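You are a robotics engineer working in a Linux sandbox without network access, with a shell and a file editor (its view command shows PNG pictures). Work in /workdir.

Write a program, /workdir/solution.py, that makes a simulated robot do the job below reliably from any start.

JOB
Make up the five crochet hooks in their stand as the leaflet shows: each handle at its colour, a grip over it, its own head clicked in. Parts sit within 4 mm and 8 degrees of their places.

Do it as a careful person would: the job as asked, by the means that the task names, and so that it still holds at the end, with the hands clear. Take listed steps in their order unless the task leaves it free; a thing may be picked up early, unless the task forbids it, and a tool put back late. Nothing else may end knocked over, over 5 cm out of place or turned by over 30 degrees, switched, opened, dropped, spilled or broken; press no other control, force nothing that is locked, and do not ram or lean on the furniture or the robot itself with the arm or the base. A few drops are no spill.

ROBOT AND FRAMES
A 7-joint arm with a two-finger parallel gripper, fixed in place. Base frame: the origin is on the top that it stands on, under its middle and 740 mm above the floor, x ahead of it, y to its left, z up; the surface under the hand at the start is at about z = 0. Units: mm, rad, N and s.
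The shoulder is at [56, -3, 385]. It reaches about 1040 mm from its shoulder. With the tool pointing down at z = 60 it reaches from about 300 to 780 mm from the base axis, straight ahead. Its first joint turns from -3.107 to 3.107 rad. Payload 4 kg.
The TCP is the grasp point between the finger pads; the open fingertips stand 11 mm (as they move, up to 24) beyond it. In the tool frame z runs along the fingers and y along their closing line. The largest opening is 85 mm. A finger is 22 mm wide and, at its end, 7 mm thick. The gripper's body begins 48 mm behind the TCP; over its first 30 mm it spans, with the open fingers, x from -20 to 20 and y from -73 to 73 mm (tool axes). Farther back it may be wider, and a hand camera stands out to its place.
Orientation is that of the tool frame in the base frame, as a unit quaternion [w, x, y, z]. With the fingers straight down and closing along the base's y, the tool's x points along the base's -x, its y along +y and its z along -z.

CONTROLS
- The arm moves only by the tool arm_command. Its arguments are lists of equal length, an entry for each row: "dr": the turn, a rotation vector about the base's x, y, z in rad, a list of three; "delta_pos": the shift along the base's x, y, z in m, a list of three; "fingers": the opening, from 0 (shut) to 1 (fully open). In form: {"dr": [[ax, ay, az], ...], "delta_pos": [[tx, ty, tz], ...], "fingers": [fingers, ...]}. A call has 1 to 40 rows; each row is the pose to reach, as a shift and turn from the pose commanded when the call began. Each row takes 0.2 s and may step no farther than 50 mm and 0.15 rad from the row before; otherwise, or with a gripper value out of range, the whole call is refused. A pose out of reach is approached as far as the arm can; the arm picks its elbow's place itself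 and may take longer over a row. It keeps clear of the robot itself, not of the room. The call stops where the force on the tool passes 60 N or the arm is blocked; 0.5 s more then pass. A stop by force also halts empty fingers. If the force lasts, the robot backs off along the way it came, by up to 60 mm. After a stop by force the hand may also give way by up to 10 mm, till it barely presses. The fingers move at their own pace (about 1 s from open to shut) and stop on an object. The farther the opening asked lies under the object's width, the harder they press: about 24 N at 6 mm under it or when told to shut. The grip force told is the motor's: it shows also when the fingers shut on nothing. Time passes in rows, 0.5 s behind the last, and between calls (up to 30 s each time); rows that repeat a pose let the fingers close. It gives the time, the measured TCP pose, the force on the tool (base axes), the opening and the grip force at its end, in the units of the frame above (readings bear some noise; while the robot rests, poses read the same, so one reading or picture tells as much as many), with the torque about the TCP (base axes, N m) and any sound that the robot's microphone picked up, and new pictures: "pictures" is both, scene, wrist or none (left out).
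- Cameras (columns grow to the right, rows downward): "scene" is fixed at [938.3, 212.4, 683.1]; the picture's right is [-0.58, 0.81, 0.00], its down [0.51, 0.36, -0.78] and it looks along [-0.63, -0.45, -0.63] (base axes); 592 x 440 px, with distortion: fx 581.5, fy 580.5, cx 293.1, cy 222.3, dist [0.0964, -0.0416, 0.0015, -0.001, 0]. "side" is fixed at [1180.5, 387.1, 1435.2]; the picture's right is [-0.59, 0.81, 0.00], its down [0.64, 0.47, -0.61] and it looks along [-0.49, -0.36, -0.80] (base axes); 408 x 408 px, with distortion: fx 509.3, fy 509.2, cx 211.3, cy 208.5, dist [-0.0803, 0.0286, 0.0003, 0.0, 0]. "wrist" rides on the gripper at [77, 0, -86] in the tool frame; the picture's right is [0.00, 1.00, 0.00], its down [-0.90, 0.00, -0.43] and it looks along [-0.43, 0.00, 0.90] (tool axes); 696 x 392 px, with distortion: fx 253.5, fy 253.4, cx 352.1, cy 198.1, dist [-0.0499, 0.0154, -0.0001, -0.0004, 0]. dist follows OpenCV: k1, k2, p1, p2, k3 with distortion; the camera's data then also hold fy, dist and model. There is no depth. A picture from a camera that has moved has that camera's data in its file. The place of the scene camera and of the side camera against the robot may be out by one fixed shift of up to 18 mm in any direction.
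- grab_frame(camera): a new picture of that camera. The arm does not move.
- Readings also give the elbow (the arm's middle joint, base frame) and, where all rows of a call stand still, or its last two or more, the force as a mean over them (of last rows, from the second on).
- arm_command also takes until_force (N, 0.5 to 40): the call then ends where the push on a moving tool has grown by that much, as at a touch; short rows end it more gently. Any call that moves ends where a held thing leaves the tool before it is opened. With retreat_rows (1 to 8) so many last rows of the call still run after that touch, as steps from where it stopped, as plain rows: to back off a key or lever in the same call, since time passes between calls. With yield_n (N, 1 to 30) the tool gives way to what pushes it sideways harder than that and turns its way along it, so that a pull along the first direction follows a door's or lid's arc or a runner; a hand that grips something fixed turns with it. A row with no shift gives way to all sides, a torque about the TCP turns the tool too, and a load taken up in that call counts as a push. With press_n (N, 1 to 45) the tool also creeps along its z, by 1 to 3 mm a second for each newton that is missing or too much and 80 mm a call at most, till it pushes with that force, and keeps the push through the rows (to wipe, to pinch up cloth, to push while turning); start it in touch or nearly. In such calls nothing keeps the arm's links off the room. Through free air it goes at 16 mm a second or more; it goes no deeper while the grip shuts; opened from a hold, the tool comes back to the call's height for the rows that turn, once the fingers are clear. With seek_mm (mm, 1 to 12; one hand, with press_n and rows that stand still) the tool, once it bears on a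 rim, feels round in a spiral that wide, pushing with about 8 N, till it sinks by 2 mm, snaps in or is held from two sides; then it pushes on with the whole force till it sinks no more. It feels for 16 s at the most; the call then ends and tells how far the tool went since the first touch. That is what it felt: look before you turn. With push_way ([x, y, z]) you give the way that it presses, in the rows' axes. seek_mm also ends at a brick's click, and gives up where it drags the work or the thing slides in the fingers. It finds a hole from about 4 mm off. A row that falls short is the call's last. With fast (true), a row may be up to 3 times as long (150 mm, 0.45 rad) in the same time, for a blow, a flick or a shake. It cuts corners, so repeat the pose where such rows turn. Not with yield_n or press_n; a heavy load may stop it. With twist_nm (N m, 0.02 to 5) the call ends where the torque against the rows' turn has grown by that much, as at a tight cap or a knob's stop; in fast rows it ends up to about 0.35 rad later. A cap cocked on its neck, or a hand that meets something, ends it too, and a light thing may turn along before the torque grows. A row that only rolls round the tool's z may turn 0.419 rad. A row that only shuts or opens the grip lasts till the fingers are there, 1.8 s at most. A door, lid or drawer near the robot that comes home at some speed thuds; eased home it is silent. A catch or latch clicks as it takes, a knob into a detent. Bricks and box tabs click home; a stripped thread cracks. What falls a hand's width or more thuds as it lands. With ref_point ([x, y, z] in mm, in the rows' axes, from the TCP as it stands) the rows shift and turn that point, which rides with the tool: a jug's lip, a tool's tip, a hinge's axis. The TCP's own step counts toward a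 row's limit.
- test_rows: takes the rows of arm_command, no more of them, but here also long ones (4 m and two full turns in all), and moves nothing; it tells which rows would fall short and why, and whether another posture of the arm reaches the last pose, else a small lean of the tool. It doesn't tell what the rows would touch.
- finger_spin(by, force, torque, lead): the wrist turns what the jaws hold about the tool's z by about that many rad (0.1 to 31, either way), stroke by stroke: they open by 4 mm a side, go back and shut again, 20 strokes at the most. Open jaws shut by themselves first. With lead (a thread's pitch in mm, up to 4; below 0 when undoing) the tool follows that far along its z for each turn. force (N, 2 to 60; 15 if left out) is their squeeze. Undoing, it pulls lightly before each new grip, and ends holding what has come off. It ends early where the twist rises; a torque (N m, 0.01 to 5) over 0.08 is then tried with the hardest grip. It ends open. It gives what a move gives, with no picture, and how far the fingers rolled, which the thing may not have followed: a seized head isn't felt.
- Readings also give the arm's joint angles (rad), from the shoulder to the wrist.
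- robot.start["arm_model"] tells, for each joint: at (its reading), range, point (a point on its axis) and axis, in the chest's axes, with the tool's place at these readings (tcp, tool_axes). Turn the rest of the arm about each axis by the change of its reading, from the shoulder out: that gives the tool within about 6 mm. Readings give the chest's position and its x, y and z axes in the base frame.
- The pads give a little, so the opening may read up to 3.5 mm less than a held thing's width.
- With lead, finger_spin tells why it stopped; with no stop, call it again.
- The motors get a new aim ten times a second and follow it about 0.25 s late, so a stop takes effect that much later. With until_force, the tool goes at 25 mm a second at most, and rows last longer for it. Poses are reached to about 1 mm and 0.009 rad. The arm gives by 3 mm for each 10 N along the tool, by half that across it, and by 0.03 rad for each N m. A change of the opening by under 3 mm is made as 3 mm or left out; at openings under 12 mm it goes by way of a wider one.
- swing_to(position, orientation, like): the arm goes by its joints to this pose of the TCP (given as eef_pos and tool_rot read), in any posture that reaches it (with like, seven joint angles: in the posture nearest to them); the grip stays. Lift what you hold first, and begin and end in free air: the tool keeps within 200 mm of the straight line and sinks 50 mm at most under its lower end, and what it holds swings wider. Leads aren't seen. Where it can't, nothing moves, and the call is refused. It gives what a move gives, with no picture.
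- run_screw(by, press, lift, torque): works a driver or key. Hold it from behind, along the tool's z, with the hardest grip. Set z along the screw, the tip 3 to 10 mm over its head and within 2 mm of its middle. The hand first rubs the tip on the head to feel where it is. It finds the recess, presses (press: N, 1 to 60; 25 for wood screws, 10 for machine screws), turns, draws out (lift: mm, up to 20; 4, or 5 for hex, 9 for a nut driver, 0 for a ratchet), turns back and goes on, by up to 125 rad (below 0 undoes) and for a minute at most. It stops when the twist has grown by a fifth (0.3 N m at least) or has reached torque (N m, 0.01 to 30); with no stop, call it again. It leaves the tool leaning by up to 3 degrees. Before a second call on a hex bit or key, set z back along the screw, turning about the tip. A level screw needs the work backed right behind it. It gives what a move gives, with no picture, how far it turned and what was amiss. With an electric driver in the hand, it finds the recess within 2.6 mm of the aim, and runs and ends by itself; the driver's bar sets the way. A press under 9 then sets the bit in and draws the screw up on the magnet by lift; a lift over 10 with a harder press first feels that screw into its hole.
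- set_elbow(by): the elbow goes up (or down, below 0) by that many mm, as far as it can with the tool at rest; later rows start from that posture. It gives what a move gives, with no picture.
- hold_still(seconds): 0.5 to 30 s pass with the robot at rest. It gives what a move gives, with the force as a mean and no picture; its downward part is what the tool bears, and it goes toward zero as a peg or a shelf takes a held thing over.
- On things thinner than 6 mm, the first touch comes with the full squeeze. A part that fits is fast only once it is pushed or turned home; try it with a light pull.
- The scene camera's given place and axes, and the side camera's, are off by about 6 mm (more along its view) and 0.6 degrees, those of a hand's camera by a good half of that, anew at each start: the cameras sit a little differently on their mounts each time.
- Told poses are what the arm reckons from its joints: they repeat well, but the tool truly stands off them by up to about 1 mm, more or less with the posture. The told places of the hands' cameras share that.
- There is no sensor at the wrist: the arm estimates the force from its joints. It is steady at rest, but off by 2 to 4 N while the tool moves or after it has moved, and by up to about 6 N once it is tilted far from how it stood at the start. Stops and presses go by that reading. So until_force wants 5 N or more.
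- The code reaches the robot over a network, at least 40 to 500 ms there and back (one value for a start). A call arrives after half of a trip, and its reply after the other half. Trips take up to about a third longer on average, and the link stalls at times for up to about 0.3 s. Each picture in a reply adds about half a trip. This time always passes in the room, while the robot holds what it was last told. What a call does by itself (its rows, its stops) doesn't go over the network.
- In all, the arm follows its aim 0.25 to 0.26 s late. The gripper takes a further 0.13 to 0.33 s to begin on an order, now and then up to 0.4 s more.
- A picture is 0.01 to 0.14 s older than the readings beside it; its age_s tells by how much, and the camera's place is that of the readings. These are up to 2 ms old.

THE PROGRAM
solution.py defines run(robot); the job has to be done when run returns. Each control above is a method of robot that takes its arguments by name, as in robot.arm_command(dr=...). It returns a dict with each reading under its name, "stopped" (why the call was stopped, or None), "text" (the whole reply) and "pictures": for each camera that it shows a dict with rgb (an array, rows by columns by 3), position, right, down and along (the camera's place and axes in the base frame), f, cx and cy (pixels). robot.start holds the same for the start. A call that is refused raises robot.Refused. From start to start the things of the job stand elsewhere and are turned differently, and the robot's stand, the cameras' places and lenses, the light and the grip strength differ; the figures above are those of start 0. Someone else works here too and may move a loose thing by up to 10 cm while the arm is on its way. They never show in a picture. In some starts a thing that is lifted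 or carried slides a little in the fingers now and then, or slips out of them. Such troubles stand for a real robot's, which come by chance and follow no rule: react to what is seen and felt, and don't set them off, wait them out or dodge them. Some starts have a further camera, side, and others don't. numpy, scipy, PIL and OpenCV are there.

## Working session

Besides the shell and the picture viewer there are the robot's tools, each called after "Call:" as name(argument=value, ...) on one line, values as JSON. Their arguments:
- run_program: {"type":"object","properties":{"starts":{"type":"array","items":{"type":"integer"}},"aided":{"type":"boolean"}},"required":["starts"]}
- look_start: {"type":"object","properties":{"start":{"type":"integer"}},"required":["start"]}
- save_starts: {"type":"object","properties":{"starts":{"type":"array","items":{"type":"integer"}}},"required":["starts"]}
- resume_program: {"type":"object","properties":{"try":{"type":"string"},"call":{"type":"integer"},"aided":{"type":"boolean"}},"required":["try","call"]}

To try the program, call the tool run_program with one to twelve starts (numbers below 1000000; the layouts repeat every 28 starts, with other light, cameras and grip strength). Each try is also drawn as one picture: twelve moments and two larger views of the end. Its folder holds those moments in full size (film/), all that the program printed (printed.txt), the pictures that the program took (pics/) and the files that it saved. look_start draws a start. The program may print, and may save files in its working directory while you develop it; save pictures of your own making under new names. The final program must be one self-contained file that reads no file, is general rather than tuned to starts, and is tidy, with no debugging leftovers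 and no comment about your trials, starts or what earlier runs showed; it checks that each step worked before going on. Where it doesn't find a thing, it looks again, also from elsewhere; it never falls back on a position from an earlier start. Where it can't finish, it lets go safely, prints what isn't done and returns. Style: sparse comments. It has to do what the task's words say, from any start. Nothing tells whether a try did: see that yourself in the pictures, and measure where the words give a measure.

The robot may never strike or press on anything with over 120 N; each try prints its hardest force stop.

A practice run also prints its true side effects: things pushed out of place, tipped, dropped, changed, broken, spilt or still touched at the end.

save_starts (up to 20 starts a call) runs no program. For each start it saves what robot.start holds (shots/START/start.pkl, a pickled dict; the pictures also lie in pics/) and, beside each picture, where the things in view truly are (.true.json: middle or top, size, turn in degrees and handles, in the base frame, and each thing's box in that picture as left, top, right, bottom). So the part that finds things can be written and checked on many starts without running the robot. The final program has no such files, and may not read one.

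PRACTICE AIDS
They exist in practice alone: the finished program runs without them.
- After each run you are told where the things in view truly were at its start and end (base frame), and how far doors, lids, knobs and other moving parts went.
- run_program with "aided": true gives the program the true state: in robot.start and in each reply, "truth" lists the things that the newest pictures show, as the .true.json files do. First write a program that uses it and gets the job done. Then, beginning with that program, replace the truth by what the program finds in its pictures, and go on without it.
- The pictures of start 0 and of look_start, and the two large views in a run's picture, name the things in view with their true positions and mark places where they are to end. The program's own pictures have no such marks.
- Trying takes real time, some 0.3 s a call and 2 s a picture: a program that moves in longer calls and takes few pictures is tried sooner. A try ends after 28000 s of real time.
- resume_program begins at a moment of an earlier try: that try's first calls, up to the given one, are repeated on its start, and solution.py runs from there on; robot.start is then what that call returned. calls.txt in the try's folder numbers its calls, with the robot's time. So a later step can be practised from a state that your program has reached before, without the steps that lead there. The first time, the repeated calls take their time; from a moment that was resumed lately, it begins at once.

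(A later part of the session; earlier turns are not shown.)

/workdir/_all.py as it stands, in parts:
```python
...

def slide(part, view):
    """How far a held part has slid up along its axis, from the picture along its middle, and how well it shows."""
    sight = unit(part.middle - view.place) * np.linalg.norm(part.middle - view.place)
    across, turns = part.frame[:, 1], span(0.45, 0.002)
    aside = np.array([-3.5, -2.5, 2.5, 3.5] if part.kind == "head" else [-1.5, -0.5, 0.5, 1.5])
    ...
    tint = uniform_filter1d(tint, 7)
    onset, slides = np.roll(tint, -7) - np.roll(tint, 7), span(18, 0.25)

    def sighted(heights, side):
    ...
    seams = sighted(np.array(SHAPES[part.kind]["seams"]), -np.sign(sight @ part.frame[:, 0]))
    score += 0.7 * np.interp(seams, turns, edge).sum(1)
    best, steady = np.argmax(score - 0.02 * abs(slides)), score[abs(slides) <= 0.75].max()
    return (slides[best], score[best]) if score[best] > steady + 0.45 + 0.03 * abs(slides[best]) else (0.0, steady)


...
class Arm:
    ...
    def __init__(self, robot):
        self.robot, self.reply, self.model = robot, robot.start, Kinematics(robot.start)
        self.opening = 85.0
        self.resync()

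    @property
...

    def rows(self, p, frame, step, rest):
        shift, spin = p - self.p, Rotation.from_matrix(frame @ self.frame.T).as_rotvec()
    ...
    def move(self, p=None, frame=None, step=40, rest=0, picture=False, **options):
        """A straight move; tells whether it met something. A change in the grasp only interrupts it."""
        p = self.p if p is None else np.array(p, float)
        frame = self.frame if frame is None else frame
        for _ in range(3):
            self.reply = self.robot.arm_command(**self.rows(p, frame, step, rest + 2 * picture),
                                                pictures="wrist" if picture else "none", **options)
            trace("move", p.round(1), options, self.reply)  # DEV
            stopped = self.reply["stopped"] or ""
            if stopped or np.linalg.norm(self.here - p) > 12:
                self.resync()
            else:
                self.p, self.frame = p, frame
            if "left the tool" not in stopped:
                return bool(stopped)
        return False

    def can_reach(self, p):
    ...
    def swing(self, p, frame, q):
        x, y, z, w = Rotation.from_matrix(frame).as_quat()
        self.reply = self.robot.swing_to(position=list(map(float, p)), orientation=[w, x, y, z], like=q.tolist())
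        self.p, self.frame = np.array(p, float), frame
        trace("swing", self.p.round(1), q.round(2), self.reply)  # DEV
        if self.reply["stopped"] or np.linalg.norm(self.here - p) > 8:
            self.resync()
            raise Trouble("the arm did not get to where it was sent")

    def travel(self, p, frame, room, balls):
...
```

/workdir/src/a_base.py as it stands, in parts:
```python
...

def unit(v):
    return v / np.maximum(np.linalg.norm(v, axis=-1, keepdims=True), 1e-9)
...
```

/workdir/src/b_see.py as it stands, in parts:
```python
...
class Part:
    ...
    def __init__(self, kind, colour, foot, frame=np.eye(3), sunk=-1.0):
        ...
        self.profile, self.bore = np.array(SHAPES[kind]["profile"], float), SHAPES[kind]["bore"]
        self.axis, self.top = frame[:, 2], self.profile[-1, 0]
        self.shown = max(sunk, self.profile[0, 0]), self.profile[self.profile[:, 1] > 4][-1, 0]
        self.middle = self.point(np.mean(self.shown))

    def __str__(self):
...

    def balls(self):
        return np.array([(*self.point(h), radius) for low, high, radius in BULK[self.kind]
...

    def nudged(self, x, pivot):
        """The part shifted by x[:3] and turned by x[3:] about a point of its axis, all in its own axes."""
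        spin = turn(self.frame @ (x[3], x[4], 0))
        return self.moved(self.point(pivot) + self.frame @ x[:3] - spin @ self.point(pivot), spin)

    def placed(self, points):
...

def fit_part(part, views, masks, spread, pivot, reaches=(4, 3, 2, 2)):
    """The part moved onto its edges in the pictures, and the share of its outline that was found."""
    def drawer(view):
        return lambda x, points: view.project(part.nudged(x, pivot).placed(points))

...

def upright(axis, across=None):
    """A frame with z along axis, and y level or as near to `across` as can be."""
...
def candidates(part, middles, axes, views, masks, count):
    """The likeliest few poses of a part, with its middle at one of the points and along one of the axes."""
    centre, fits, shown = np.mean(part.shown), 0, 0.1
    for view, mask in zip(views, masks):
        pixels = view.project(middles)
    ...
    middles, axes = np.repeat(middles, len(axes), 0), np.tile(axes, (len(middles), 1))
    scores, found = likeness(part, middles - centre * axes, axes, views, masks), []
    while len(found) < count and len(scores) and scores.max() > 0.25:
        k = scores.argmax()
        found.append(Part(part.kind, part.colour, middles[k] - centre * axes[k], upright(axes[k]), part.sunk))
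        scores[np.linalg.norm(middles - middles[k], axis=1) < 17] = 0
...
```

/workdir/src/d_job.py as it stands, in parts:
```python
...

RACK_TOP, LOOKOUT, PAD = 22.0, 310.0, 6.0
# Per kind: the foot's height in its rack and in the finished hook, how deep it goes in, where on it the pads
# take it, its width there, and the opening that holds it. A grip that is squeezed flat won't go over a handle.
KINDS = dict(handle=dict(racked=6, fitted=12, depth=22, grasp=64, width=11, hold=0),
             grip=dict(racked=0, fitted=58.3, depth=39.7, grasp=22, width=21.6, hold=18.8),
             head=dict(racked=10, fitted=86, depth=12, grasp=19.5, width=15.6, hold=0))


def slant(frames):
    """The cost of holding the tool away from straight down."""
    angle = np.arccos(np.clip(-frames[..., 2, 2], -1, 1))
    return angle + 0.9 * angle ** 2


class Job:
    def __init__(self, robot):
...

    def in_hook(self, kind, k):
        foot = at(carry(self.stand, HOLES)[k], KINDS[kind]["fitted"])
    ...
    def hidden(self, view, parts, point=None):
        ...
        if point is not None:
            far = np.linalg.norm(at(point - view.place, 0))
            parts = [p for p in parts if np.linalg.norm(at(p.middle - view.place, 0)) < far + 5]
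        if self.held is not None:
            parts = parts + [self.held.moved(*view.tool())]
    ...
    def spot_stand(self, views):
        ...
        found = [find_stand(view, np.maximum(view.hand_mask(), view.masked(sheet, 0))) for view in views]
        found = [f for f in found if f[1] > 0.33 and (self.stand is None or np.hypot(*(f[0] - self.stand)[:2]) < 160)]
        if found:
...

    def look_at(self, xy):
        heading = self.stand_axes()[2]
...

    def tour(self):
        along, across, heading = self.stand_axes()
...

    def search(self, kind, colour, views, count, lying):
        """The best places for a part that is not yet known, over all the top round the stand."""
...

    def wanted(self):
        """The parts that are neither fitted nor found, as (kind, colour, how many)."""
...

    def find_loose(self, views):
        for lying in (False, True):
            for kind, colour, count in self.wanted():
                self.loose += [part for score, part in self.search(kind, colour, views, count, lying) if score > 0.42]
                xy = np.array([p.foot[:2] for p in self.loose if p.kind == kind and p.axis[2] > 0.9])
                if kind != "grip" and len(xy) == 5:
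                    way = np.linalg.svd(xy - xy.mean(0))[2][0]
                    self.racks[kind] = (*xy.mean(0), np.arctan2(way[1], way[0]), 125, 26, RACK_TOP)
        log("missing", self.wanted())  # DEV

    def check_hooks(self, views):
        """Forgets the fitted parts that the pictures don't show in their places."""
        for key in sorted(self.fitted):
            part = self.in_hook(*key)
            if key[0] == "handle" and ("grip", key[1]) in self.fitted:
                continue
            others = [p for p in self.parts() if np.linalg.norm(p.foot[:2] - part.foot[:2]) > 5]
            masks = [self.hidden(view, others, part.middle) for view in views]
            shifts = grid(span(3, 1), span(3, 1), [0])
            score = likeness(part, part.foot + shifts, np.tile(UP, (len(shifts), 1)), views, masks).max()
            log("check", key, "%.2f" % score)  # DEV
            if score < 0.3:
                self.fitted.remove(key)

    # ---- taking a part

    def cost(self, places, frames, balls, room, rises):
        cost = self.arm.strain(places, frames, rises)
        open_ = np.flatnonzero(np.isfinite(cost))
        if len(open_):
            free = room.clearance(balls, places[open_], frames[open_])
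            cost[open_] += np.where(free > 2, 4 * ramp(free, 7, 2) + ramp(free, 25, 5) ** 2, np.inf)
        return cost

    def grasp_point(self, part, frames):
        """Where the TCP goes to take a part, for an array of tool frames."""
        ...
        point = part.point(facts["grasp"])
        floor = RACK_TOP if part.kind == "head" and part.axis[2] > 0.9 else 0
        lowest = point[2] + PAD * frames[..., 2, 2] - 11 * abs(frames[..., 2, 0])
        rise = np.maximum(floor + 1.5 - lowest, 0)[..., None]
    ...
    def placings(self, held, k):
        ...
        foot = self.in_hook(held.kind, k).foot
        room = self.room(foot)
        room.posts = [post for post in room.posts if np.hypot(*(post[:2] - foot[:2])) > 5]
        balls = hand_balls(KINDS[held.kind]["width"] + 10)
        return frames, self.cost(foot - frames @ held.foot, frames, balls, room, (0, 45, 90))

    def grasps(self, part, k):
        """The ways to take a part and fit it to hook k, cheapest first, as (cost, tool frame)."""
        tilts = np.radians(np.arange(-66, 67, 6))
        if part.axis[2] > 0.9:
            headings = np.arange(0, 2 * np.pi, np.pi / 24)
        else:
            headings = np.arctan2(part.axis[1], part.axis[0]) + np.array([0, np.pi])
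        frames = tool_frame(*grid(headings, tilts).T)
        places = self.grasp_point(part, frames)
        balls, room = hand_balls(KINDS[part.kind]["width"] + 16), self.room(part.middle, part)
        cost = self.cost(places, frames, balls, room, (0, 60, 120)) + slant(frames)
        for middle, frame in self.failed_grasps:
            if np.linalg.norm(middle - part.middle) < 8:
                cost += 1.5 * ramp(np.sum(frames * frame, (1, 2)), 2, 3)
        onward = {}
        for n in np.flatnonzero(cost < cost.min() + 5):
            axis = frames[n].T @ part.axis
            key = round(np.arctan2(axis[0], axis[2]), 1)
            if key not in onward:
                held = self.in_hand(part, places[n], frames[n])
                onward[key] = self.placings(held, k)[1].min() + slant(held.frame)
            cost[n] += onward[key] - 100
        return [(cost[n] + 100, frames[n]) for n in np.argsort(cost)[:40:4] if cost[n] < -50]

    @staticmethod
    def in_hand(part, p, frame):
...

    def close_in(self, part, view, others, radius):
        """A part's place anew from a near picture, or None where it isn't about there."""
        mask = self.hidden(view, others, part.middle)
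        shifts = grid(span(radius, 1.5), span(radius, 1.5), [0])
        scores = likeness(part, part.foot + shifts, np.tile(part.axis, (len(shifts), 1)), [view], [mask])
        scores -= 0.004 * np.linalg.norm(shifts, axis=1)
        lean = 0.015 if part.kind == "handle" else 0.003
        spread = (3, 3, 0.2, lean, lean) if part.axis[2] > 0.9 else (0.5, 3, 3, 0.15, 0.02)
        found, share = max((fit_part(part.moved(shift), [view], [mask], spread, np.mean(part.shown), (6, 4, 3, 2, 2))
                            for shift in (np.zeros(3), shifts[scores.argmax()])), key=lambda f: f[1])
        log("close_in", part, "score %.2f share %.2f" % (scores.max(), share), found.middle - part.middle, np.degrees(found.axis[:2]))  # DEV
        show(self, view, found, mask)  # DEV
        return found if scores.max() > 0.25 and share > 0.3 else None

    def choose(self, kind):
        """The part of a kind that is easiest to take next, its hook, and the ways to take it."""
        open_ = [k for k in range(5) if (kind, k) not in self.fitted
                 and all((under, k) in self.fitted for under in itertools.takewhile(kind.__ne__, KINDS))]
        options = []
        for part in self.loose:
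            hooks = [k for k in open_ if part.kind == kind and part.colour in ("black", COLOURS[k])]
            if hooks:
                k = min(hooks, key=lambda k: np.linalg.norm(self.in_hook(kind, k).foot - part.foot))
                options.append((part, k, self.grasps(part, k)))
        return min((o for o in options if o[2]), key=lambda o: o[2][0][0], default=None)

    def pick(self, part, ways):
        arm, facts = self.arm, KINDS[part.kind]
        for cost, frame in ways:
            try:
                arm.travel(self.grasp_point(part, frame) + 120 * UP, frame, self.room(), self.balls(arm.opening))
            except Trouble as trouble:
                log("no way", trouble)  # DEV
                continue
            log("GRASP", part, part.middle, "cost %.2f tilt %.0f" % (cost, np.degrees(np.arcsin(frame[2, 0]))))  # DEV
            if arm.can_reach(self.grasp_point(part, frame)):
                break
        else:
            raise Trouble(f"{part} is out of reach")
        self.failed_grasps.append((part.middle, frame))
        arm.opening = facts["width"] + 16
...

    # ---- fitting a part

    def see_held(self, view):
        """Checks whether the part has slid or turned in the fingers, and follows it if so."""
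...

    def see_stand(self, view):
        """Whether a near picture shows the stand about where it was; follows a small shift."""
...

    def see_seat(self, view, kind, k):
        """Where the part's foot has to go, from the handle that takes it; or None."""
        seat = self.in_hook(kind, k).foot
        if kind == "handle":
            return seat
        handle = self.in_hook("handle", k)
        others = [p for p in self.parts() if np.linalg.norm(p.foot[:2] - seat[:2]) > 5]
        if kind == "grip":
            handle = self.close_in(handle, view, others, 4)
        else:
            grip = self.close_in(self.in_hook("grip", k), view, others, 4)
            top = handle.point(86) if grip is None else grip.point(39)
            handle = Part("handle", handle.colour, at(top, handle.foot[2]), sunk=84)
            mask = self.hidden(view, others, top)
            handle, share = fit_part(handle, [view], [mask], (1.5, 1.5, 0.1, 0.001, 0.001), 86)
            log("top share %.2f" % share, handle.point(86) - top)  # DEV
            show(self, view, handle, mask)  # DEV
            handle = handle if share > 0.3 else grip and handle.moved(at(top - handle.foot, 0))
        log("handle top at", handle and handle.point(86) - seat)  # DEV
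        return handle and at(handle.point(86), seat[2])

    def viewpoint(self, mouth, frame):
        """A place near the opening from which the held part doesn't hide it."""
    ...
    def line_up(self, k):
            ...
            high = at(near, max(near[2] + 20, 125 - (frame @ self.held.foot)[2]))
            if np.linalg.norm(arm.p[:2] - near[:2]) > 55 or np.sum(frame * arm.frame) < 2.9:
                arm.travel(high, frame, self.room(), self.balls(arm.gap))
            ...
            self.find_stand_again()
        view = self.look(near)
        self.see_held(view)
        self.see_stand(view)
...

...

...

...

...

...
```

```bash
cd /workdir; python3 - <<'E'
import re
def sub(path, a, b, n=1):
    s=open(path).read(); assert s.count(a)>=1, a; open(path,'w').write(s.replace(a,b) if n==0 else s.replace(a,b,n))

# ---- arm
c='src/c_move.py'
sub(c,'''        self.opening = 85.0
        self.resync()
''','''        self.opening, self.lost_at = 85.0, None
        self.resync()
''')
sub(c,'''            stopped = self.reply["stopped"] or ""
            if stopped or np.linalg.norm(self.here - p) > 12:
                self.resync()
            else:
                self.p, self.frame = p, frame
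            if "left the tool" not in stopped:
                return bool(stopped)
        return False
''','''            if not self.interrupted(p, frame):
                return bool(self.reply["stopped"])
        return False
''')
sub(c,'''    def rows(self, p, frame, step, rest):''','''    def interrupted(self, p, frame):
        """Notes how a move to a pose ended; tells whether it was only cut short by a change in the grasp."""
        stopped = self.reply["stopped"] or ""
        self.p, self.frame = p, frame
        if stopped or np.linalg.norm(self.here - p) > 12:
            self.resync()
        if "left the tool" in stopped:
            self.lost_at = self.here
        return "left the tool" in stopped

    def rows(self, p, frame, step, rest):''')
sub(c,'''"""A straight move; tells whether it met something. A change in the grasp only interrupts it."""''','''"""A straight move; tells whether it met something."""''')
sub(c,'''        self.reply = self.robot.swing_to(position=list(map(float, p)), orientation=[w, x, y, z], like=q.tolist())
        self.p, self.frame = np.array(p, float), frame
        trace("swing", self.p.round(1), q.round(2), self.reply)  # DEV
        if self.reply["stopped"] or np.linalg.norm(self.here - p) > 8:
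            self.resync()
            raise Trouble("the arm did not get to where it was sent")
''','''        for _ in range(3):
            self.reply = self.robot.swing_to(position=p.tolist(), orientation=[w, x, y, z], like=q.tolist())
            trace("swing", p.round(1), q.round(2), self.reply)  # DEV
            if not self.interrupted(p, frame):
                break
        if self.reply["stopped"] or np.linalg.norm(self.here - p) > 12:
            raise Trouble("the arm did not get to where it was sent")
''')

# ---- slide over several pictures
b='src/b_see.py'
sub(b,'''def slide(part, view):
    """How far a held part has slid up along its axis, from the picture along its middle, and how well it shows."""
    sight''','''def slide_scores(held, view, slides):
    """How well a held part's ends and seams meet the edges in the picture along its middle, for each slide."""
    part = held.moved(*view.tool())
    sight''')
sub(b,'''    sight = unit(part.middle - view.place) * np.linalg.norm(part.middle - view.place)
''','''    sight = part.middle - view.place
''')
sub(b,'''    onset, slides = np.roll(tint, -7) - np.roll(tint, 7), span(18, 0.25)
''','''    onset = np.roll(tint, -7) - np.roll(tint, 7)
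''')
sub(b,'''    score += 0.7 * np.interp(seams, turns, edge).sum(1)
    best, steady = np.argmax(score - 0.02 * abs(slides)), score[abs(slides) <= 0.75].max()
    return (slides[best], score[best]) if score[best] > steady + 0.45 + 0.03 * abs(slides[best]) else (0.0, steady)
''','''    return score + 0.7 * np.interp(seams, turns, edge).sum(1)


def slide(held, views):
    """How far a held part has slid up along its axis."""
    slides = span(18, 0.25)
    score = np.mean([slide_scores(held, view, slides) for view in views], 0)
    best, steady = np.argmax(score - 0.02 * abs(slides)), score[abs(slides) <= 1].max()
    log("slide", slides[best], "%.2f against %.2f" % (score[best], steady))  # DEV
    return slides[best] if score[best] > max(steady + 0.45 + 0.03 * abs(slides[best]), 1.7) else 0.0
''')
E
cat > t11.py <<'E'
from hd import *
import _all
from _all import *
_all.log=lambda *a:None
H=pickle.load(open('held.pkl','rb')); rng=np.random.default_rng(1)
bad=[]
S={(h[0],h[1]):h for h in H}
for kind in ('handle','grip','head'):
    R={'none':[],'small':[],'slide':[],'up6':[]}
    for h in [h for h in H if h[2]==kind]:
        if (h[0],h[1]+1) in S or (h[0],h[1]-1) not in S: continue
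        v,held,d=get(h[0],h[1]); v0=get(h[0],h[1]-1)[0]
        if np.linalg.norm(v.tool()[0][:2]-d['stand'][:2])>135 or h[0]=='014_start6' or abs(h[4])>70: continue
        for name,x in (('none',0),('small',rng.choice([-2.4,2.4])),('slide',rng.uniform(-14,14)),('up6',-6)):
            s=slide(held.moved(held.axis*x),[v,v0]); R[name].append(s+x)
            if abs(s+x)>(0.1 if name=='none' else 2.5): bad.append((h[:2],h[2:4],round(h[4]),name,round(float(x),1),float(s)))
    for name,r in R.items():
        r=np.array(r); print(kind,name,len(r),'mean %.2f'%r.mean(),'|err| pct 50 90 97',np.percentile(abs(r),[50,90,97]).round(1))
for b in bad[:30]: print(b)
print(len(bad))
E
python3 t11.py
```

```text
handle none 66 mean 0.00 |err| pct 50 90 97 [0.  0.  1.5]
handle small 66 mean 0.06 |err| pct 50 90 97 [0.6 2.  2.4]
handle slide 66 mean -0.18 |err| pct 50 90 97 [0.5 1.2 2.3]
handle up6 66 mean 0.15 |err| pct 50 90 97 [0.5 1.2 1.5]
grip none 61 mean 0.00 |err| pct 50 90 97 [0. 0. 0.]
grip small 61 mean 0.14 |err| pct 50 90 97 [0.6 2.4 2.5]
grip slide 61 mean 0.41 |err| pct 50 90 97 [0.5 3.7 8.6]
grip up6 61 mean -0.90 |err| pct 50 90 97 [0.5 6.  6. ]
head none 50 mean -0.07 |err| pct 50 90 97 [0.  0.  0.8]
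head small 50 mean -0.26 |err| pct 50 90 97 [0.4 1.2 2.4]
head slide 50 mean -0.14 |err| pct 50 90 97 [0.3 0.9 1.6]
head up6 50 mean -0.14 |err| pct 50 90 97 [0.2 0.8 1.4]
(('013_start21', 16), ('handle', 'red'), 0, 'slide', -10.2, 0.0)
(('014_start2', 32), ('handle', 'green'), 0, 'none', 0.0, 1.5)
(('014_start21', 16), ('handle', 'red'), 0, 'slide', -11.7, 0.0)
(('014_start3', 24), ('handle', 'green'), 0, 'none', 0.0, 1.75)
(('014_start5', 24), ('handle', 'green'), -1, 'none', 0.0, -1.5)
(('014_start5', 48), ('handle', 'red'), -6, 'none', 0.0, -1.75)
(('013_start0', 72), ('grip', 'black'), -6, 'slide', 3.7, 0.0)
(('013_start0', 96), ('grip', 'black'), -18, 'up6', -6.0, 0.0)
(('013_start8', 124), ('grip', 'black'), 54, 'small', 2.4, -9.75)
(('013_start8', 124), ('grip', 'black'), 54, 'up6', -6.0, 0.0)
(('014_start1', 64), ('grip', 'black'), -6, 'slide', -8.3, 0.0)
(('014_start1', 64), ('grip', 'black'), -6, 'up6', -6.0, 0.0)
(('014_start1', 72), ('grip', 'black'), 12, 'small', -2.4, 5.5)
(('014_start1', 72), ('grip', 'black'), 12, 'slide', -6.1, 9.25)
(('014_start1', 72), ('grip', 'black'), 12, 'up6', -6.0, 9.25)
(('014_start1', 98), ('grip', 'black'), 12, 'up6', -6.0, 0.0)
(('014_start10', 88), ('grip', 'black'), -18, 'up6', -6.0, 0.0)
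(('014_start2', 96), ('grip', 'black'), -18, 'slide', -5.7, 0.0)
(('014_start2', 96), ('grip', 'black'), -18, 'up6', -6.0, 0.0)
(('014_start4', 98), ('grip', 'black'), -18, 'slide', 12.3, 0.0)
(('014_start4', 98), ('grip', 'black'), -18, 'up6', -6.0, 0.0)
(('014_start5', 72), ('grip', 'black'), -18, 'slide', 4.0, 0.0)
(('014_start5', 72), ('grip', 'black'), -18, 'up6', -6.0, 0.0)
(('014_start5', 88), ('grip', 'black'), -18, 'up6', -6.0, 0.0)
(('014_start7', 80), ('grip', 'black'), -18, 'up6', -6.0, 0.0)
(('014_start7', 88), ('grip', 'black'), -18, 'slide', -8.1, 0.0)
(('014_start7', 88), ('grip', 'black'), -18, 'up6', -6.0, 0.0)
(('014_start9', 80), ('grip', 'black'), -6, 'slide', 9.8, 0.0)
(('014_start9', 80), ('grip', 'black'), -6, 'up6', -6.0, 0.0)
(('014_start10', 128), ('head', 'blue'), -36, 'none', 0.0, -2.25)
31
```

```bash
cd /workdir; python3 - <<'E'
def sub(path, a, b):
    s=open(path).read(); assert s.count(a)==1, (s.count(a), a); open(path,'w').write(s.replace(a,b))
def between(path, a, b, new):
    s=open(path).read(); i=s.index(a); j=s.index(b,i); open(path,'w').write(s[:i]+new+s[j:])
c='src/c_move.py'; b='src/b_see.py'; d='src/d_job.py'
sub(c,'''        self.opening, self.lost_at = 85.0, None
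''','''        self.opening, self.lost_at, self.heard = 85.0, None, ""
''')
sub(c,'''        self.p, self.frame = p, frame
        if stopped or''','''        self.p, self.frame = p, frame
        self.heard += str(self.reply.get("heard") or "")
        if stopped or''')

sub(b,'''        self.axis, self.top = frame[:, 2], self.profile[-1, 0]
''','''        self.axis, self.top, self.radius = frame[:, 2], self.profile[-1, 0], self.profile[:, 1].max()
''')
sub(b,'''        self.middle = self.point(np.mean(self.shown))
''','''        self.centre = np.mean(self.shown)
        self.middle, self.stands = self.point(self.centre), self.axis[2] > 0.9
''')
sub(b,'''    def nudged(self, x, pivot):
        """The part shifted by x[:3] and turned by x[3:] about a point of its axis, all in its own axes."""
        spin = turn(self.frame @ (x[3], x[4], 0))
        return self.moved(self.point(pivot) + self.frame @ x[:3] - spin @ self.point(pivot), spin)
''','''    def nudged(self, x):
        """The part shifted by x[:3] and turned by x[3:] about its middle, all in its own axes."""
        spin = turn(self.frame @ (x[3], x[4], 0))
        return self.moved(self.middle + self.frame @ x[:3] - spin @ self.middle, spin)
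''')
sub(b,'def fit_part(part, views, masks, spread, pivot, reaches=(4, 3, 2, 2)):','def fit_part(part, views, masks, spread, reaches=(4, 3, 2, 2)):')
s=open(b).read().replace('nudged(x, pivot)','nudged(x)'); open(b,'w').write(s)
sub(b,'''    centre, fits, shown = np.mean(part.shown), 0, 0.1
''','''    fits, shown = 0, 0.1
''')
sub(b,'''    scores, found = likeness(part, middles - centre * axes, axes, views, masks), []
''','''    feet = middles - part.centre * axes
    scores, found = likeness(part, feet, axes, views, masks), []
''')
sub(b,'middles[k] - centre * axes[k], upright(axes[k]), part.sunk))','feet[k], upright(axes[k])))')
sub(b,'''def upright(axis''','''def best_shift(part, views, masks, radius):
    """The level shift, within a radius, at which a part stands out most, and its likeness there."""
    shifts = grid(span(radius, 1.5), span(radius, 1.5), [0])
    scores = likeness(part, part.foot + shifts, np.tile(part.axis, (len(shifts), 1)), views, masks)
    scores -= 0.004 * np.linalg.norm(shifts, axis=1)
    return shifts[scores.argmax()], scores.max()


def upright(axis''')

between(d,'RACK_TOP, LOOKOUT','def slant','''RACK_TOP, LOOKOUT, PAD = 22.0, 310.0, 6.0
# Per kind: the foot's height in its rack, in the finished hook and when only dropped into it, how deep it goes in,
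# where on it the pads take it, its width there, and the opening that holds it.
# A grip that is squeezed flat won't go over a handle.
KINDS = dict(handle=dict(racked=6, fitted=12, dropped=12, depth=22, grasp=64, width=11, hold=0),
             grip=dict(racked=0, fitted=58.3, dropped=58.3, depth=39.7, grasp=22, width=21.6, hold=18),
             head=dict(racked=10, fitted=86, dropped=93.3, depth=12, grasp=19.5, width=15.6, hold=0))
# Ways to come at a part: the fingers' skew to a lying part, their play round it, and what that costs.
# A part that is taken askew turns straight as the fingers close.
STYLES = ((0, 16, 0), (0, 7, 1.5), (0.3, 22, 1.5), (-0.3, 22, 1.5), (0.6, 34, 3), (-0.6, 34, 3))
# Where to try next after a miss, from the measured place: ahead of the hand and to its side.
TRIES = ((0, 0), (0, 0), (2, 0), (-2, 0), (0, 1.6), (0, -1.6), (4, 0), (-4, 0), (6, 0), (-6, 0))


''')

between(d,'    def in_hook(self','    def balls(self','''    def in_hook(self, kind, k, colour=None, state="fitted"):
        foot = at(carry(self.stand, HOLES)[k], KINDS[kind][state])
        return Part(kind, colour or ("black" if kind == "grip" else COLOURS[k]), foot, sunk=STAND[2] - foot[2] + 1)

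    def open_hooks(self, kind):
        """The hooks that are ready for a part of this kind."""
        under = list(itertools.takewhile(kind.__ne__, KINDS))
        return [k for k in range(5) if (kind, k) not in self.fitted and all((u, k) in self.fitted for u in under)]

    def parts(self, but_at=None):
        """The known parts, but for those at a place."""
        parts = self.loose + [self.in_hook(*key) for key in self.fitted]
        return [part for part in parts if but_at is None or level_distance(part.middle, but_at) > 6]

    def room(self, but_at=None):
        posts = [post for part in self.parts(but_at) for post in part.posts()
                 if but_at is None or level_distance(post, but_at) < 170]
        stand = [] if self.stand is None else [(*self.stand, *STAND)]
        return Room(posts, list(self.racks.values()) + stand, self.leaflet)

''')
sub(d,'''            far = np.linalg.norm(at(point - view.place, 0))
            parts = [p for p in parts if np.linalg.norm(at(p.middle - view.place, 0)) < far + 5]
''','''            parts = [p for p in parts if level_distance(p.middle, view.place) < level_distance(point, view.place) + 5]
''')
sub(d,'np.hypot(*(f[0] - self.stand)[:2]) < 160','level_distance(f[0], self.stand) < 160')
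sub('src/a_base.py','def unit(v):','''def level_distance(a, b):
    return np.hypot(a[0] - b[0], a[1] - b[1])


def unit(v):''')

between(d,'    def look_at(self','    def tour(self','''    def look_at(self, xy, heights=(230, LOOKOUT)):
        """Pictures of a place from two sides, each from the first of the heights that is free."""
        headings = self.stand_axes()[2] + np.array([np.pi, 0])
        return [view for heading in headings
                for view in next(filter(None, (self.look_from(xy, z, heading) for z in heights)), [])]

''')

between(d,'    def search(self','    def wanted(self','''    def search(self, kind, colour, views, count, levels=None):
        """The best places for a part over all the top round the stand: as it stands, or fallen at these levels."""
        part, room = Part(kind, colour, (0, 0, KINDS[kind]["racked"])), self.room()
        solids = [solid for other in self.parts() for solid in other.solids()]
        solids += [] if self.leaflet is None else [leaflet_sheet(self.leaflet)]
        if levels is None or levels[0] < STAND[2]:
            solids.append(carry(self.stand, grid([-1, 1], [-1, 1], [0, 1]) * STAND))
        elif colour in COLOURS:
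            solids.append(carry(self.stand, LABELS[COLOURS.index(colour)] + grid([-19, 19], [-10, 10], [0])))
        masks = [np.maximum(view.hand_mask(), view.masked(solids, 0)) for view in views]
        if levels is None:
            heights, axes, spread = [part.middle[2]], UP[None], (4, 4, 0.01, 0.01, 0.01)
            room.boxes = [box for box in room.boxes if kind == "grip" or box[-1] != RACK_TOP]
        else:
            heights, spread = np.add(levels, part.radius), (3, 4, 4, 0.15, 0.15)
            axes = about(2, np.arange(0, np.pi if kind == "grip" else 2 * np.pi, np.pi / 12))[..., 0]
        places = grid(span(600, 4), span(600, 4), heights)
        places = places[np.hypot(*places.T[:2]) < 600] + at(self.stand, 0)
        free = room.clearance(np.zeros((1, 4)), places, np.eye(3))
        places = places[(free > 3) & (levels is None or free < part.radius + 16)]
        found = [fit_part(guess, views, masks, spread, (3, 2, 2))
                 for guess in candidates(part, places, axes, views, masks, count + 4)]
        found = [(share * best_shift(guess, views, masks, 0)[1], guess) for guess, share in found]
        log("search", kind, colour, levels, [(round(s, 2), p.middle.round().tolist()) for s, p in found if s > 0.15])  # DEV
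        return sorted(found, key=lambda f: -f[0])

    def examine(self, part):
        """A fallen part's pose from near pictures, whichever way round it lies; or None."""
        views = self.look_at(part.middle, (130, 180, 230, LOOKOUT))
        masks = [self.hidden(view, self.parts(), part.middle) for view in views]
        turns = np.arange(0, 2 * np.pi, np.pi / 6 if part.kind == "head" else np.pi)
        fits = [fit_part(part.nudged((0, 0, 0, angle, 0)), views, masks, (3, 3, 3, 0.2, 0.2), (8, 6, 4, 3, 2, 2))
                for angle in turns]
        found, share = max(fits, key=lambda f: f[1])
        score = best_shift(found, views, masks, 0)[1] if views else 0
        log("examine", part, "share %.2f score %.2f" % (share, score), found.middle, found.axis)  # DEV
        for view, mask in zip(views, masks): show(self, view, found, mask)  # DEV
        return found if share * score > 0.3 else None

''')

between(d,'    def find_loose(self','    # ---- taking a part','''    def find_loose(self, views):
        for kind, colour, count in self.wanted():
            self.loose += [part for score, part in self.search(kind, colour, views, count)[:count] if score > 0.42]
            self.note_rack(kind)
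        for kind, colour, count in self.wanted():
            dropped = [self.in_hook(kind, k, colour, "dropped") for k in self.open_hooks(kind)]
            self.loose += [part for part in dropped if self.shows(part, views) > 0.5][:count]
        for levels in ((0, 7, 14, 22), (STAND[2],)):
            for kind, colour, count in self.wanted():
                guesses = [part for score, part in self.search(kind, colour, views, count, levels) if score > 0.25]
                self.loose += itertools.islice(filter(None, map(self.examine, guesses[:count + 1])), count)
        log("missing", self.wanted())  # DEV

    def note_rack(self, kind):
        xy = np.array([part.foot[:2] for part in self.loose if part.kind == kind and part.stands])
        if kind != "grip" and len(xy) == 5:
            _, sizes, ways = np.linalg.svd(xy - xy.mean(0))
            if sizes[1] < 6:
                self.racks[kind] = (*xy.mean(0), np.arctan2(ways[0, 1], ways[0, 0]), 125, 26, RACK_TOP)

    def shows(self, part, views):
        """How well the pictures show a part in a hook."""
        score = best_shift(part, views, [self.hidden(view, self.parts(part.foot), part.middle) for view in views], 3)[1]
        log("check", part, part.foot, "%.2f" % score)  # DEV
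        return score

    def check_hooks(self, views):
        """Forgets, from the top down, the fitted parts that the pictures don't show in their places."""
        for k in range(5):
            for kind in [kind for kind in reversed(KINDS) if (kind, k) in self.fitted]:
                if self.shows(self.in_hook(kind, k), views) > 0.3:
                    break
                self.fitted.remove((kind, k))

''')

sub(d,'''        floor = RACK_TOP if part.kind == "head" and part.axis[2] > 0.9 else 0
''','''        floor = part.point(part.profile[0, 0])[2] if part.stands else max(point[2] - part.radius, 0)
''')
sub(d,'''        room = self.room(foot)
        room.posts = [post for post in room.posts if np.hypot(*(post[:2] - foot[:2])) > 5]
        balls = hand_balls(KINDS[held.kind]["width"] + 10)
        return frames, self.cost(foot - frames @ held.foot, frames, balls, room, (0, 45, 90))
''','''        balls = hand_balls(KINDS[held.kind]["width"] + 10)
        return frames, self.cost(foot - frames @ held.foot, frames, balls, self.room(foot), (0, 45, 90))
''')
between(d,'    def grasps(self','    @staticmethod','''    def grasps(self, part, k):
        """The ways to take a part and fit it to hook k, cheapest first, as (cost, part, tool frame, opening)."""
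        ends = [part] if part.stands or part.kind != "grip" else [part, part.nudged((0, 0, 0, np.pi, 0))]
        room, onward, ways = self.room(part.middle), {}, []
        for (skew, play, extra), part in itertools.product(STYLES[:2] if part.stands else STYLES, ends):
            if ways and min(way[0] for way in ways) < extra + 1.5:
                break
            headings = np.arange(0, 2 * np.pi, np.pi / 24 if part.stands else np.pi)
            headings += 0 if part.stands else np.arctan2(part.axis[1], part.axis[0]) + skew
            frames = tool_frame(*grid(headings, np.radians(span(66, 6))).T)
            places, opening = self.grasp_point(part, frames), KINDS[part.kind]["width"] + play
            cost = self.cost(places, frames, hand_balls(opening), room, (0, 60, 120)) + slant(frames) + extra
            for middle, frame in self.failed_grasps:
                if np.linalg.norm(middle - part.middle) < 8:
                    cost += 1.5 * ramp(np.sum(frames * frame, (1, 2)), 2, 3)
            for n in np.flatnonzero(cost < cost.min() + 5):
                axis = frames[n].T @ part.axis
                key = round(np.arctan2(axis[0], axis[2]), 1)
                if key not in onward:
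                    held = self.in_hand(part, places[n], frames[n])
                    onward[key] = self.placings(held, k)[1].min() + slant(held.frame)
                ways += [(cost[n] + onward[key], part, frames[n], opening)] * int(np.isfinite(onward[key]))
        return sorted(ways, key=lambda way: way[0])[:30:3]

''')
between(d,'    def close_in(self','    # ---- fitting a part','''    def close_in(self, part, view, others, radius):
        """A part's place anew from a near picture, or None where it isn't about there."""
        mask = self.hidden(view, others, part.middle)
        shift, score = best_shift(part, [view], [mask], radius)
        lean = 0.015 if part.kind == "handle" else 0.003
        spread = (3, 3, 0.2, lean, lean) if part.stands else (0.3, 3, 3, 0.1, 0.01)
        found, share = max((fit_part(guess, [view], [mask], spread, (6, 4, 3, 2, 2)) for guess in (part, part.moved(shift))),
                           key=lambda f: f[1])
        log("close_in", part, "score %.2f share %.2f" % (score, share), found.middle - part.middle, np.degrees(found.axis[:2]))  # DEV
        show(self, view, found, mask)  # DEV
        return found if score > 0.25 and share > 0.3 else None

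    def choose(self, kind):
        """The hook whose part of this kind is easiest to take next, and the ways to take that."""
        options = []
        for part in self.loose:
            hooks = [k for k in self.open_hooks(kind) if part.kind == kind and part.colour in ("black", COLOURS[k])]
            if hooks:
                k = min(hooks, key=lambda k: level_distance(self.in_hook(kind, k).foot, part.foot))
                options.append((k, self.grasps(part, k)))
        return min((option for option in options if option[1]), key=lambda option: option[1][0][0], default=None)

    def pick(self, ways):
        arm = self.arm
        for cost, part, frame, opening in ways:
            try:
                arm.travel(self.grasp_point(part, frame) + 120 * UP, frame, self.room(), self.balls(arm.opening))
            except Trouble as trouble:
                log("no way", trouble)  # DEV
                continue
            log("GRASP", part, part.middle, "cost %.2f tilt %.0f opening %.0f" % (cost, np.degrees(np.arcsin(frame[2, 0])), opening))  # DEV
            if arm.can_reach(self.grasp_point(part, frame)):
                break
        else:
            raise Trouble(f"{part} is out of reach")
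        self.failed_grasps.append((part.middle, frame))
        arm.opening, facts = opening, KINDS[part.kind]
        others, found = self.parts(part.middle), part
        for rise, radius in ((120, 18), (40, 6)):
            found = self.close_in(found, self.look(self.grasp_point(found, frame) + rise * UP), others, radius)
            if found is None:
                raise Trouble(f"{part} is no longer where it was")
        p = self.grasp_point(found, frame)
        if arm.move(p, rest=1, until_force=12):
            raise Trouble(f"the hand met something on its way to {part}")
        for _ in range(3):
            arm.fingers(facts["hold"])
            arm.move(rest=2)
            log("closed", arm.gap, arm.reply["gripper_force"])  # DEV
            if arm.gap < facts["width"] + 1 or arm.reply["gripper_force"] > 2:
                break
            arm.fingers(opening - 3)
        self.loose = [other for other in self.loose if other in others]
        self.held, self.taken_at, arm.lost_at = self.in_hand(found, p, frame), (p, frame), None
        self.check_grasp()
        arm.move(p + 25 * UP, step=8)
        arm.move(p + 120 * UP)
        self.check_grasp()

    def holding(self):
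        facts = KINDS[self.held.kind]
        if self.held.kind == "grip":
            return self.arm.reply["gripper_force"] > 1.2 or self.arm.gap > facts["hold"] + 0.6
        return self.arm.gap > 0.55 * facts["width"]

    def check_grasp(self):
        if not self.holding():
            part, self.held = self.held, None
            raise Trouble(f"{part} is not in the hand")

''')
between(d,'    def see_held(self','    def see_stand(self','''    def see_held(self, views):
        """Follows the held part where it has slid in the fingers; tells how far up that was."""
        self.check_grasp()
        slid = slide(self.held, views)
        self.held = self.held.moved(slid * self.held.axis)
        return slid

''')
between(d,'    def see_seat(self','    def viewpoint(self','''    def see_seat(self, view, kind, k):
        """Where the part's foot has to go, from the handle that takes it; or None."""
        seat, handle = self.in_hook(kind, k).foot, self.in_hook("handle", k)
        if kind == "handle":
            return seat
        others = self.parts(seat)
        if kind == "grip":
            handle = self.close_in(handle, view, others, 4.5)
        else:
            grip = self.close_in(self.in_hook("grip", k), view, others, 4.5)
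            top = handle.point(handle.top) if grip is None else grip.point(grip.top)
            guess = Part("handle", handle.colour, at(top, handle.foot[2]), sunk=84)
            mask = self.hidden(view, others, top)
            handle, share = fit_part(guess, [view], [mask], (1.5, 1.5, 0.1, 0.001, 0.001))
            log("top share %.2f" % share, handle.point(86) - top)  # DEV
            show(self, view, handle, mask)  # DEV
            handle = handle if share > 0.3 else grip and guess
        log("handle top at", handle and handle.point(86) - seat)  # DEV
        return handle and at(handle.point(handle.top), seat[2])

''')
sub(d,'''            if np.linalg.norm(arm.p[:2] - near[:2]) > 55 or''','''            if level_distance(arm.p, near) > 55 or''')
sub(d,'''        view = self.look(near)
        self.see_held(view)
''','''        first, view = self.view, self.look(near)
        self.see_held([first, view])
''')
between(d,'    def insert(self','    def let_go(self','''    def insert(self, p, frame):
        """One try to put the held part home, with the TCP at p; tells whether it is."""
        arm, kind = self.arm, self.held.kind
        depth, arm.heard = KINDS[kind]["depth"], ""
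        arm.move(at(p, max(arm.p[2], p[2] + depth + 5)), frame)
        if arm.move(p + (depth + 5) * UP, rest=1, until_force=10):
            return False
        lag = self.push(p + (depth - dict(handle=6, grip=7, head=4)[kind]) * UP, 12)
        log("ENTER", kind, "lag %.1f" % lag)  # DEV
        if lag > dict(handle=2.7, grip=1.6, head=2.7)[kind] and "snap" not in arm.heard:
            return False
        # A grip that has missed is pushed up through the light hold without much force.
        if kind == "grip" and self.see_held([self.look()]) > 3.5:
            return False
        if kind != "head":
            short = self.push(p - 2 * UP, 14) - 2
            log("HOME", kind, "short %.1f" % short)  # DEV
            return short < depth / 2
        for beyond in (7, 11, 15):
            if "snap" not in arm.heard:
                self.push(p - beyond * UP, 30)
                log("HOME", kind, "short %.1f" % (arm.here[2] - p[2]), arm.heard)  # DEV
        return "snap" in arm.heard

    def fit(self, k):
        arm, kind = self.arm, self.held.kind
        for aside in TRIES[:4] if kind == "grip" else TRIES:
            p, frame = self.line_up(k)
            p = p + upright(UP, frame[:, 1]) @ at(aside, 0)
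            home = self.insert(p, frame)
            arm.move(at(p, arm.here[2] + 0.5), frame)
            if home:
                break
            self.check_grasp()
            log("MISS", kind, k)  # DEV
            arm.move(p + (KINDS[kind]["depth"] + 12) * UP, step=10)
        else:
            raise Trouble(f"{self.held} does not go into its place")
        self.let_go()
        self.fitted.add((kind, k))
        part = self.in_hook(kind, k)
        found = self.close_in(part, self.look(arm.p + 50 * UP), self.parts(part.foot), 3)
        log("FITTED", kind, k, found and found.middle - part.middle)  # DEV
        if found is None or level_distance(found.middle, part.middle) > 4:
            raise Trouble(f"{part} does not show in its place")
        self.failed_grasps.pop()

''')
between(d,'    def check_fitted(self','    def put_back(self','')
sub(d,'''                part, k, ways = choice
                self.pick(part, ways)
''','''                k, ways = choice
                self.pick(ways)
''')
sub(d,'''                near = self.arm.here
''','''                near = self.arm.here if self.arm.lost_at is None else self.arm.lost_at
''')
sub(d,'''            kind, near = self.missing()[0][0], None
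''','''            kind, self.arm.lost_at = self.missing()[0][0], None
''')
E
sed -i 's/^\(.*\)np.arange(0, 2 \* np.pi, np.pi \/ 24 if part.stands else np.pi)/&/' src/d_job.py
python3 mk.py && python3 -m pyflakes solution.py; grep -n "axis\[2\]" src/*.py
```

```text
src/b_see.py:200:        self.middle, self.stands = self.point(self.centre), self.axis[2] > 0.9
src/b_see.py:220:        if self.axis[2] > 0.98:
src/d_job.py:318:                key = round(np.arctan2(axis[0], axis[2]), 1)
python3.13: No module named pyflakes
```

```bash
cd /workdir; python3 - <<'E'
def sub(path, a, b):
    s=open(path).read(); assert s.count(a)==1, (s.count(a), a); open(path,'w').write(s.replace(a,b))
d='src/d_job.py'
sub(d,'''            room.boxes = [box for box in room.boxes if kind == "grip" or box[-1] != RACK_TOP]
''','')
sub(d,'''        part, room = Part(kind, colour, (0, 0, KINDS[kind]["racked"])), self.room()
''','''        part = Part(kind, colour, (0, 0, KINDS[kind]["racked"]))
''')
sub(d,'free = room.clearance(np.zeros((1, 4)), places','free = self.room().clearance(np.zeros((1, 4)), places')
E
python3 mk.py; python3 -c "import ast;ast.parse(open('/workdir/solution.py').read())"
```

```text
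(no output)
```

Call:
run_program(starts=[39,40,41])

```text
start 39: the program ran to its end; ended at 664 s after 344 calls; force stops 0; side effects: none; picture: runs/015_start39/film.png
truly, at the start (base frame, mm): hook stand middle [174.0, -568.0, 17.0], turned 120.0 degrees; green hook handle middle [388.0, -583.0, 49.0], turned 137.0 degrees; rubber grip middle [377.0, -691.0, 20.0], turned 179.0 degrees; red hook handle middle [315.0, -514.0, 49.0], turned 137.0 degrees; rubber grip middle [272.0, -710.0, 20.0], turned -74.0 degrees; blue hook handle middle [461.0, -651.0, 49.0], turned 137.0 degrees; rubber grip middle [23.0, -399.0, 20.0], turned 102.0 degrees; purple hook handle middle [352.0, -548.0, 49.0], turned 137.0 degrees; rubber grip middle [-1.0, -474.0, 20.0], turned 53.0 degrees; yellow hook handle middle [425.0, -617.0, 49.0], turned 137.0 degrees; rubber grip middle [7.0, -326.0, 20.0], turned 125.0 degrees; green hook head middle [179.0, -257.0, 44.0], turned 104.0 degrees; red hook head middle [216.0, -402.0, 44.0], turned 104.0 degrees; blue hook head middle [167.0, -208.0, 44.0], turned 104.0 degrees; purple hook head middle [204.0, -354.0, 44.0], turned 104.0 degrees; yellow hook head middle [191.0, -305.0, 44.0], turned 104.0 degrees
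truly, at the end (base frame, mm): hook stand middle [174.0, -568.0, 17.0], turned 120.0 degrees; green hook handle middle [226.0, -658.0, 55.0], turned 137.0 degrees; rubber grip middle [200.0, -613.0, 78.0], turned 172.0 degrees; red hook handle middle [200.0, -612.0, 55.0], turned 137.0 degrees; rubber grip middle [226.0, -658.0, 78.0], turned -82.0 degrees; blue hook handle middle [173.0, -567.0, 55.0], turned 137.0 degrees; rubber grip middle [147.0, -524.0, 78.0], turned 109.0 degrees; purple hook handle middle [147.0, -523.0, 55.0], turned 136.0 degrees; rubber grip middle [121.0, -478.0, 78.0], turned 53.0 degrees; yellow hook handle middle [121.0, -478.0, 55.0], turned 152.0 degrees; rubber grip middle [173.0, -568.0, 78.0], turned 154.0 degrees; green hook head middle [226.0, -658.0, 120.0], turned 179.0 degrees; red hook head middle [200.0, -612.0, 120.0], turned 104.0 degrees; blue hook head middle [173.0, -567.0, 120.0], turned 104.0 degrees; purple hook head middle [147.0, -523.0, 120.0], turned 96.0 degrees; yellow hook head middle [121.0, -478.0, 120.0], turned 112.0 degrees

start 40: the program ran to its end; ended at 660 s after 342 calls; force stops 0; side effects: none; picture: runs/015_start40/film.png
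truly, at the start (base frame, mm): hook stand middle [432.0, -281.0, 17.0], turned 179.0 degrees; green hook handle middle [597.0, -173.0, 49.0], turned -176.0 degrees; rubber grip middle [634.0, -255.0, 20.0], turned 80.0 degrees; red hook handle middle [497.0, -180.0, 49.0], turned -176.0 degrees; rubber grip middle [628.0, -326.0, 20.0], turned -164.0 degrees; blue hook handle middle [697.0, -166.0, 49.0], turned -176.0 degrees; rubber grip middle [255.0, -274.0, 20.0], turned -136.0 degrees; purple hook handle middle [547.0, -177.0, 49.0], turned -176.0 degrees; rubber grip middle [313.0, -172.0, 20.0], turned 163.0 degrees; yellow hook handle middle [647.0, -170.0, 49.0], turned -176.0 degrees; rubber grip middle [196.0, -193.0, 20.0], turned 164.0 degrees; green hook head middle [313.0, -62.0, 44.0], turned 175.0 degrees; red hook head middle [462.0, -74.0, 44.0], turned 175.0 degrees; blue hook head middle [263.0, -58.0, 44.0], turned 175.0 degrees; purple hook head middle [413.0, -70.0, 44.0], turned 175.0 degrees; yellow hook head middle [363.0, -66.0, 44.0], turned 175.0 degrees
truly, at the end (base frame, mm): hook stand middle [432.0, -281.0, 17.0], turned 179.0 degrees; green hook handle middle [536.0, -282.0, 55.0], turned -176.0 degrees; rubber grip middle [536.0, -281.0, 78.0], turned 80.0 degrees; red hook handle middle [485.0, -281.0, 55.0], turned -176.0 degrees; rubber grip middle [485.0, -281.0, 78.0], turned -148.0 degrees; blue hook handle middle [432.0, -281.0, 55.0], turned -176.0 degrees; rubber grip middle [328.0, -280.0, 78.0], turned -123.0 degrees; purple hook handle middle [380.0, -280.0, 55.0], turned -176.0 degrees; rubber grip middle [379.0, -280.0, 78.0], turned 177.0 degrees; yellow hook handle middle [328.0, -280.0, 55.0], turned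 -177.0 degrees; rubber grip middle [432.0, -281.0, 78.0], turned -144.0 degrees; green hook head middle [536.0, -282.0, 120.0], turned 168.0 degrees; red hook head middle [484.0, -281.0, 120.0], turned 168.0 degrees; blue hook head middle [433.0, -281.0, 120.0], turned -177.0 degrees; purple hook head middle [380.0, -280.0, 120.0], turned 168.0 degrees; yellow hook head middle [328.0, -280.0, 120.0], turned -177.0 degrees

start 41: the program ran to its end; ended at 764 s after 351 calls; force stops 0; side effects: none; picture: runs/015_start41/film.png
truly, at the start (base frame, mm): hook stand middle [232.0, -473.0, 17.0], turned 138.0 degrees; green hook handle middle [444.0, -489.0, 49.0], turned 121.0 degrees; rubber grip middle [328.0, -742.0, 20.0], turned -90.0 degrees; red hook handle middle [391.0, -403.0, 49.0], turned 121.0 degrees; rubber grip middle [407.0, -610.0, 20.0], turned 69.0 degrees; blue hook handle middle [496.0, -574.0, 49.0], turned 121.0 degrees; rubber grip middle [98.0, -339.0, 20.0], turned -173.0 degrees; purple hook handle middle [417.0, -446.0, 49.0], turned 121.0 degrees; rubber grip middle [-23.0, -403.0, 20.0], turned -44.0 degrees; yellow hook handle middle [470.0, -531.0, 49.0], turned 121.0 degrees; rubber grip middle [-86.0, -442.0, 20.0], turned -79.0 degrees; green hook head middle [202.0, -238.0, 44.0], turned 142.0 degrees; red hook head middle [321.0, -330.0, 44.0], turned 142.0 degrees; blue hook head middle [162.0, -208.0, 44.0], turned 142.0 degrees; purple hook head middle [281.0, -299.0, 44.0], turned 142.0 degrees; yellow hook head middle [242.0, -269.0, 44.0], turned 142.0 degrees
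truly, at the end (base frame, mm): hook stand middle [232.0, -473.0, 17.0], turned 138.0 degrees; green hook handle middle [308.0, -543.0, 55.0], turned 121.0 degrees; rubber grip middle [270.0, -508.0, 78.0], turned 150.0 degrees; red hook handle middle [270.0, -508.0, 55.0], turned 120.0 degrees; rubber grip middle [308.0, -543.0, 78.0], turned 77.0 degrees; blue hook handle middle [232.0, -473.0, 55.0], turned 112.0 degrees; rubber grip middle [231.0, -473.0, 78.0], turned -155.0 degrees; purple hook handle middle [194.0, -438.0, 55.0], turned 122.0 degrees; rubber grip middle [193.0, -439.0, 78.0], turned -14.0 degrees; yellow hook handle middle [155.0, -403.0, 55.0], turned 112.0 degrees; rubber grip middle [155.0, -403.0, 78.0], turned -71.0 degrees; green hook head middle [309.0, -543.0, 120.0], turned 158.0 degrees; red hook head middle [270.0, -508.0, 120.0], turned 135.0 degrees; blue hook head middle [232.0, -473.0, 120.0], turned 165.0 degrees; purple hook head middle [194.0, -438.0, 120.0], turned 135.0 degrees; yellow hook head middle [155.0, -403.0, 120.0], turned 150.0 degrees
```

View /workdir/runs/015_start41/film.png

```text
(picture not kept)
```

```bash
cd /workdir; cat > st.py <<'E'
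"""st.py GLOB : margins from logs"""
import sys,glob,re,numpy as np,collections
S=collections.defaultdict(list)
for r in sorted(sum((glob.glob('/workdir/runs/'+g) for g in sys.argv[1:]),[])):
    last=None
    for l in open(r+'/log.txt'):
        w=l.split()
        if not w: continue
        if w[0] in('TROUBLE','MISS','refused','look_from','examine','DROP','GIVEUP') or l.startswith(('no way','stand again')) or (w[0]=='missing' and w[1]!='[]'): print(r.split('/')[-1],l.strip()[:170])
        if w[0]=='ENTER': S['enter '+w[1]].append(float(w[3]))
        if w[0]=='HOME' and w[1]!='head': S['home '+w[1]].append(float(w[3]))
        if w[0]=='closed' and float(w[1])>17: S['grip gap'].append(float(w[1])); S['grip force'].append(float(w[2]))
        if w[0]=='check': S['check '+(w[3] if w[1]=='the' else 'grip')].append(float(w[-1]))
        if w[0]=='close_in':
            m=re.search(r'(handle|grip|head) score (\S+) share (\S+)',l); S['score '+m[1]].append(float(m[2])); S['share '+m[1]].append(float(m[3]))
        if w[0]=='stand' and w[1]=='labels': S['labels'].append(float(w[2])); S['stand share'].append(float(w[4]))
        if w[0]=='FITTED' and '[' in l: S['fitted '+w[1]].append(np.hypot(*map(float,re.findall(r'-?\d+\.\d*',l.split('[')[1])[:2])))
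        if w[0]=='slide' and float(w[2])>max(float(w[4])+0.45+0.03*abs(float(w[1])),1.7): S['slides'].append(float(w[1]))
        if w[0]=='GRASP': S['cost'].append(float(re.search(r'cost (\S+)',l)[1]))
for k in sorted(S): print('%-13s n=%3d'%(k,len(S[k])),np.percentile(S[k],[0,5,50,95,100]).round(2))
E
python3 st.py '015*'
```

```text
check head    n= 15 [0.89 0.9  0.94 0.97 0.98]
cost          n= 45 [0.03 0.03 0.57 2.04 2.38]
enter grip    n= 15 [-0.6  -0.46 -0.1   0.43  0.5 ]
enter handle  n= 15 [-0.4  -0.33 -0.1   0.53  0.6 ]
enter head    n= 15 [0.4  0.47 0.8  1.26 1.4 ]
fitted grip   n= 15 [0.15 0.16 0.7  1.37 1.47]
fitted handle n= 15 [0.27 0.31 0.55 1.11 1.17]
fitted head   n= 15 [0.02 0.13 0.38 0.89 0.96]
grip force    n= 15 [2.3  2.79 4.   4.73 4.8 ]
grip gap      n= 15 [19.1  19.1  19.8  20.15 20.5 ]
home grip     n= 15 [-0.9  -0.83 -0.4   0.03  0.1 ]
home handle   n= 15 [-0.5  -0.43  0.    0.33  0.4 ]
labels        n= 90 [0.85 0.92 0.96 0.97 0.98]
score grip    n= 60 [0.69 0.76 0.9  0.96 0.96]
score handle  n= 60 [0.59 0.77 0.95 0.97 0.97]
score head    n= 45 [0.96 0.96 0.97 0.97 0.97]
share grip    n= 60 [0.42 0.67 0.82 1.   1.  ]
share handle  n= 60 [0.49 0.57 0.8  0.96 0.97]
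share head    n= 45 [0.57 0.62 0.89 0.98 0.98]
slides        n=  2 [-1.5  -1.49 -1.38 -1.26 -1.25]
stand share   n= 90 [0.81 0.87 0.94 1.   1.  ]
```

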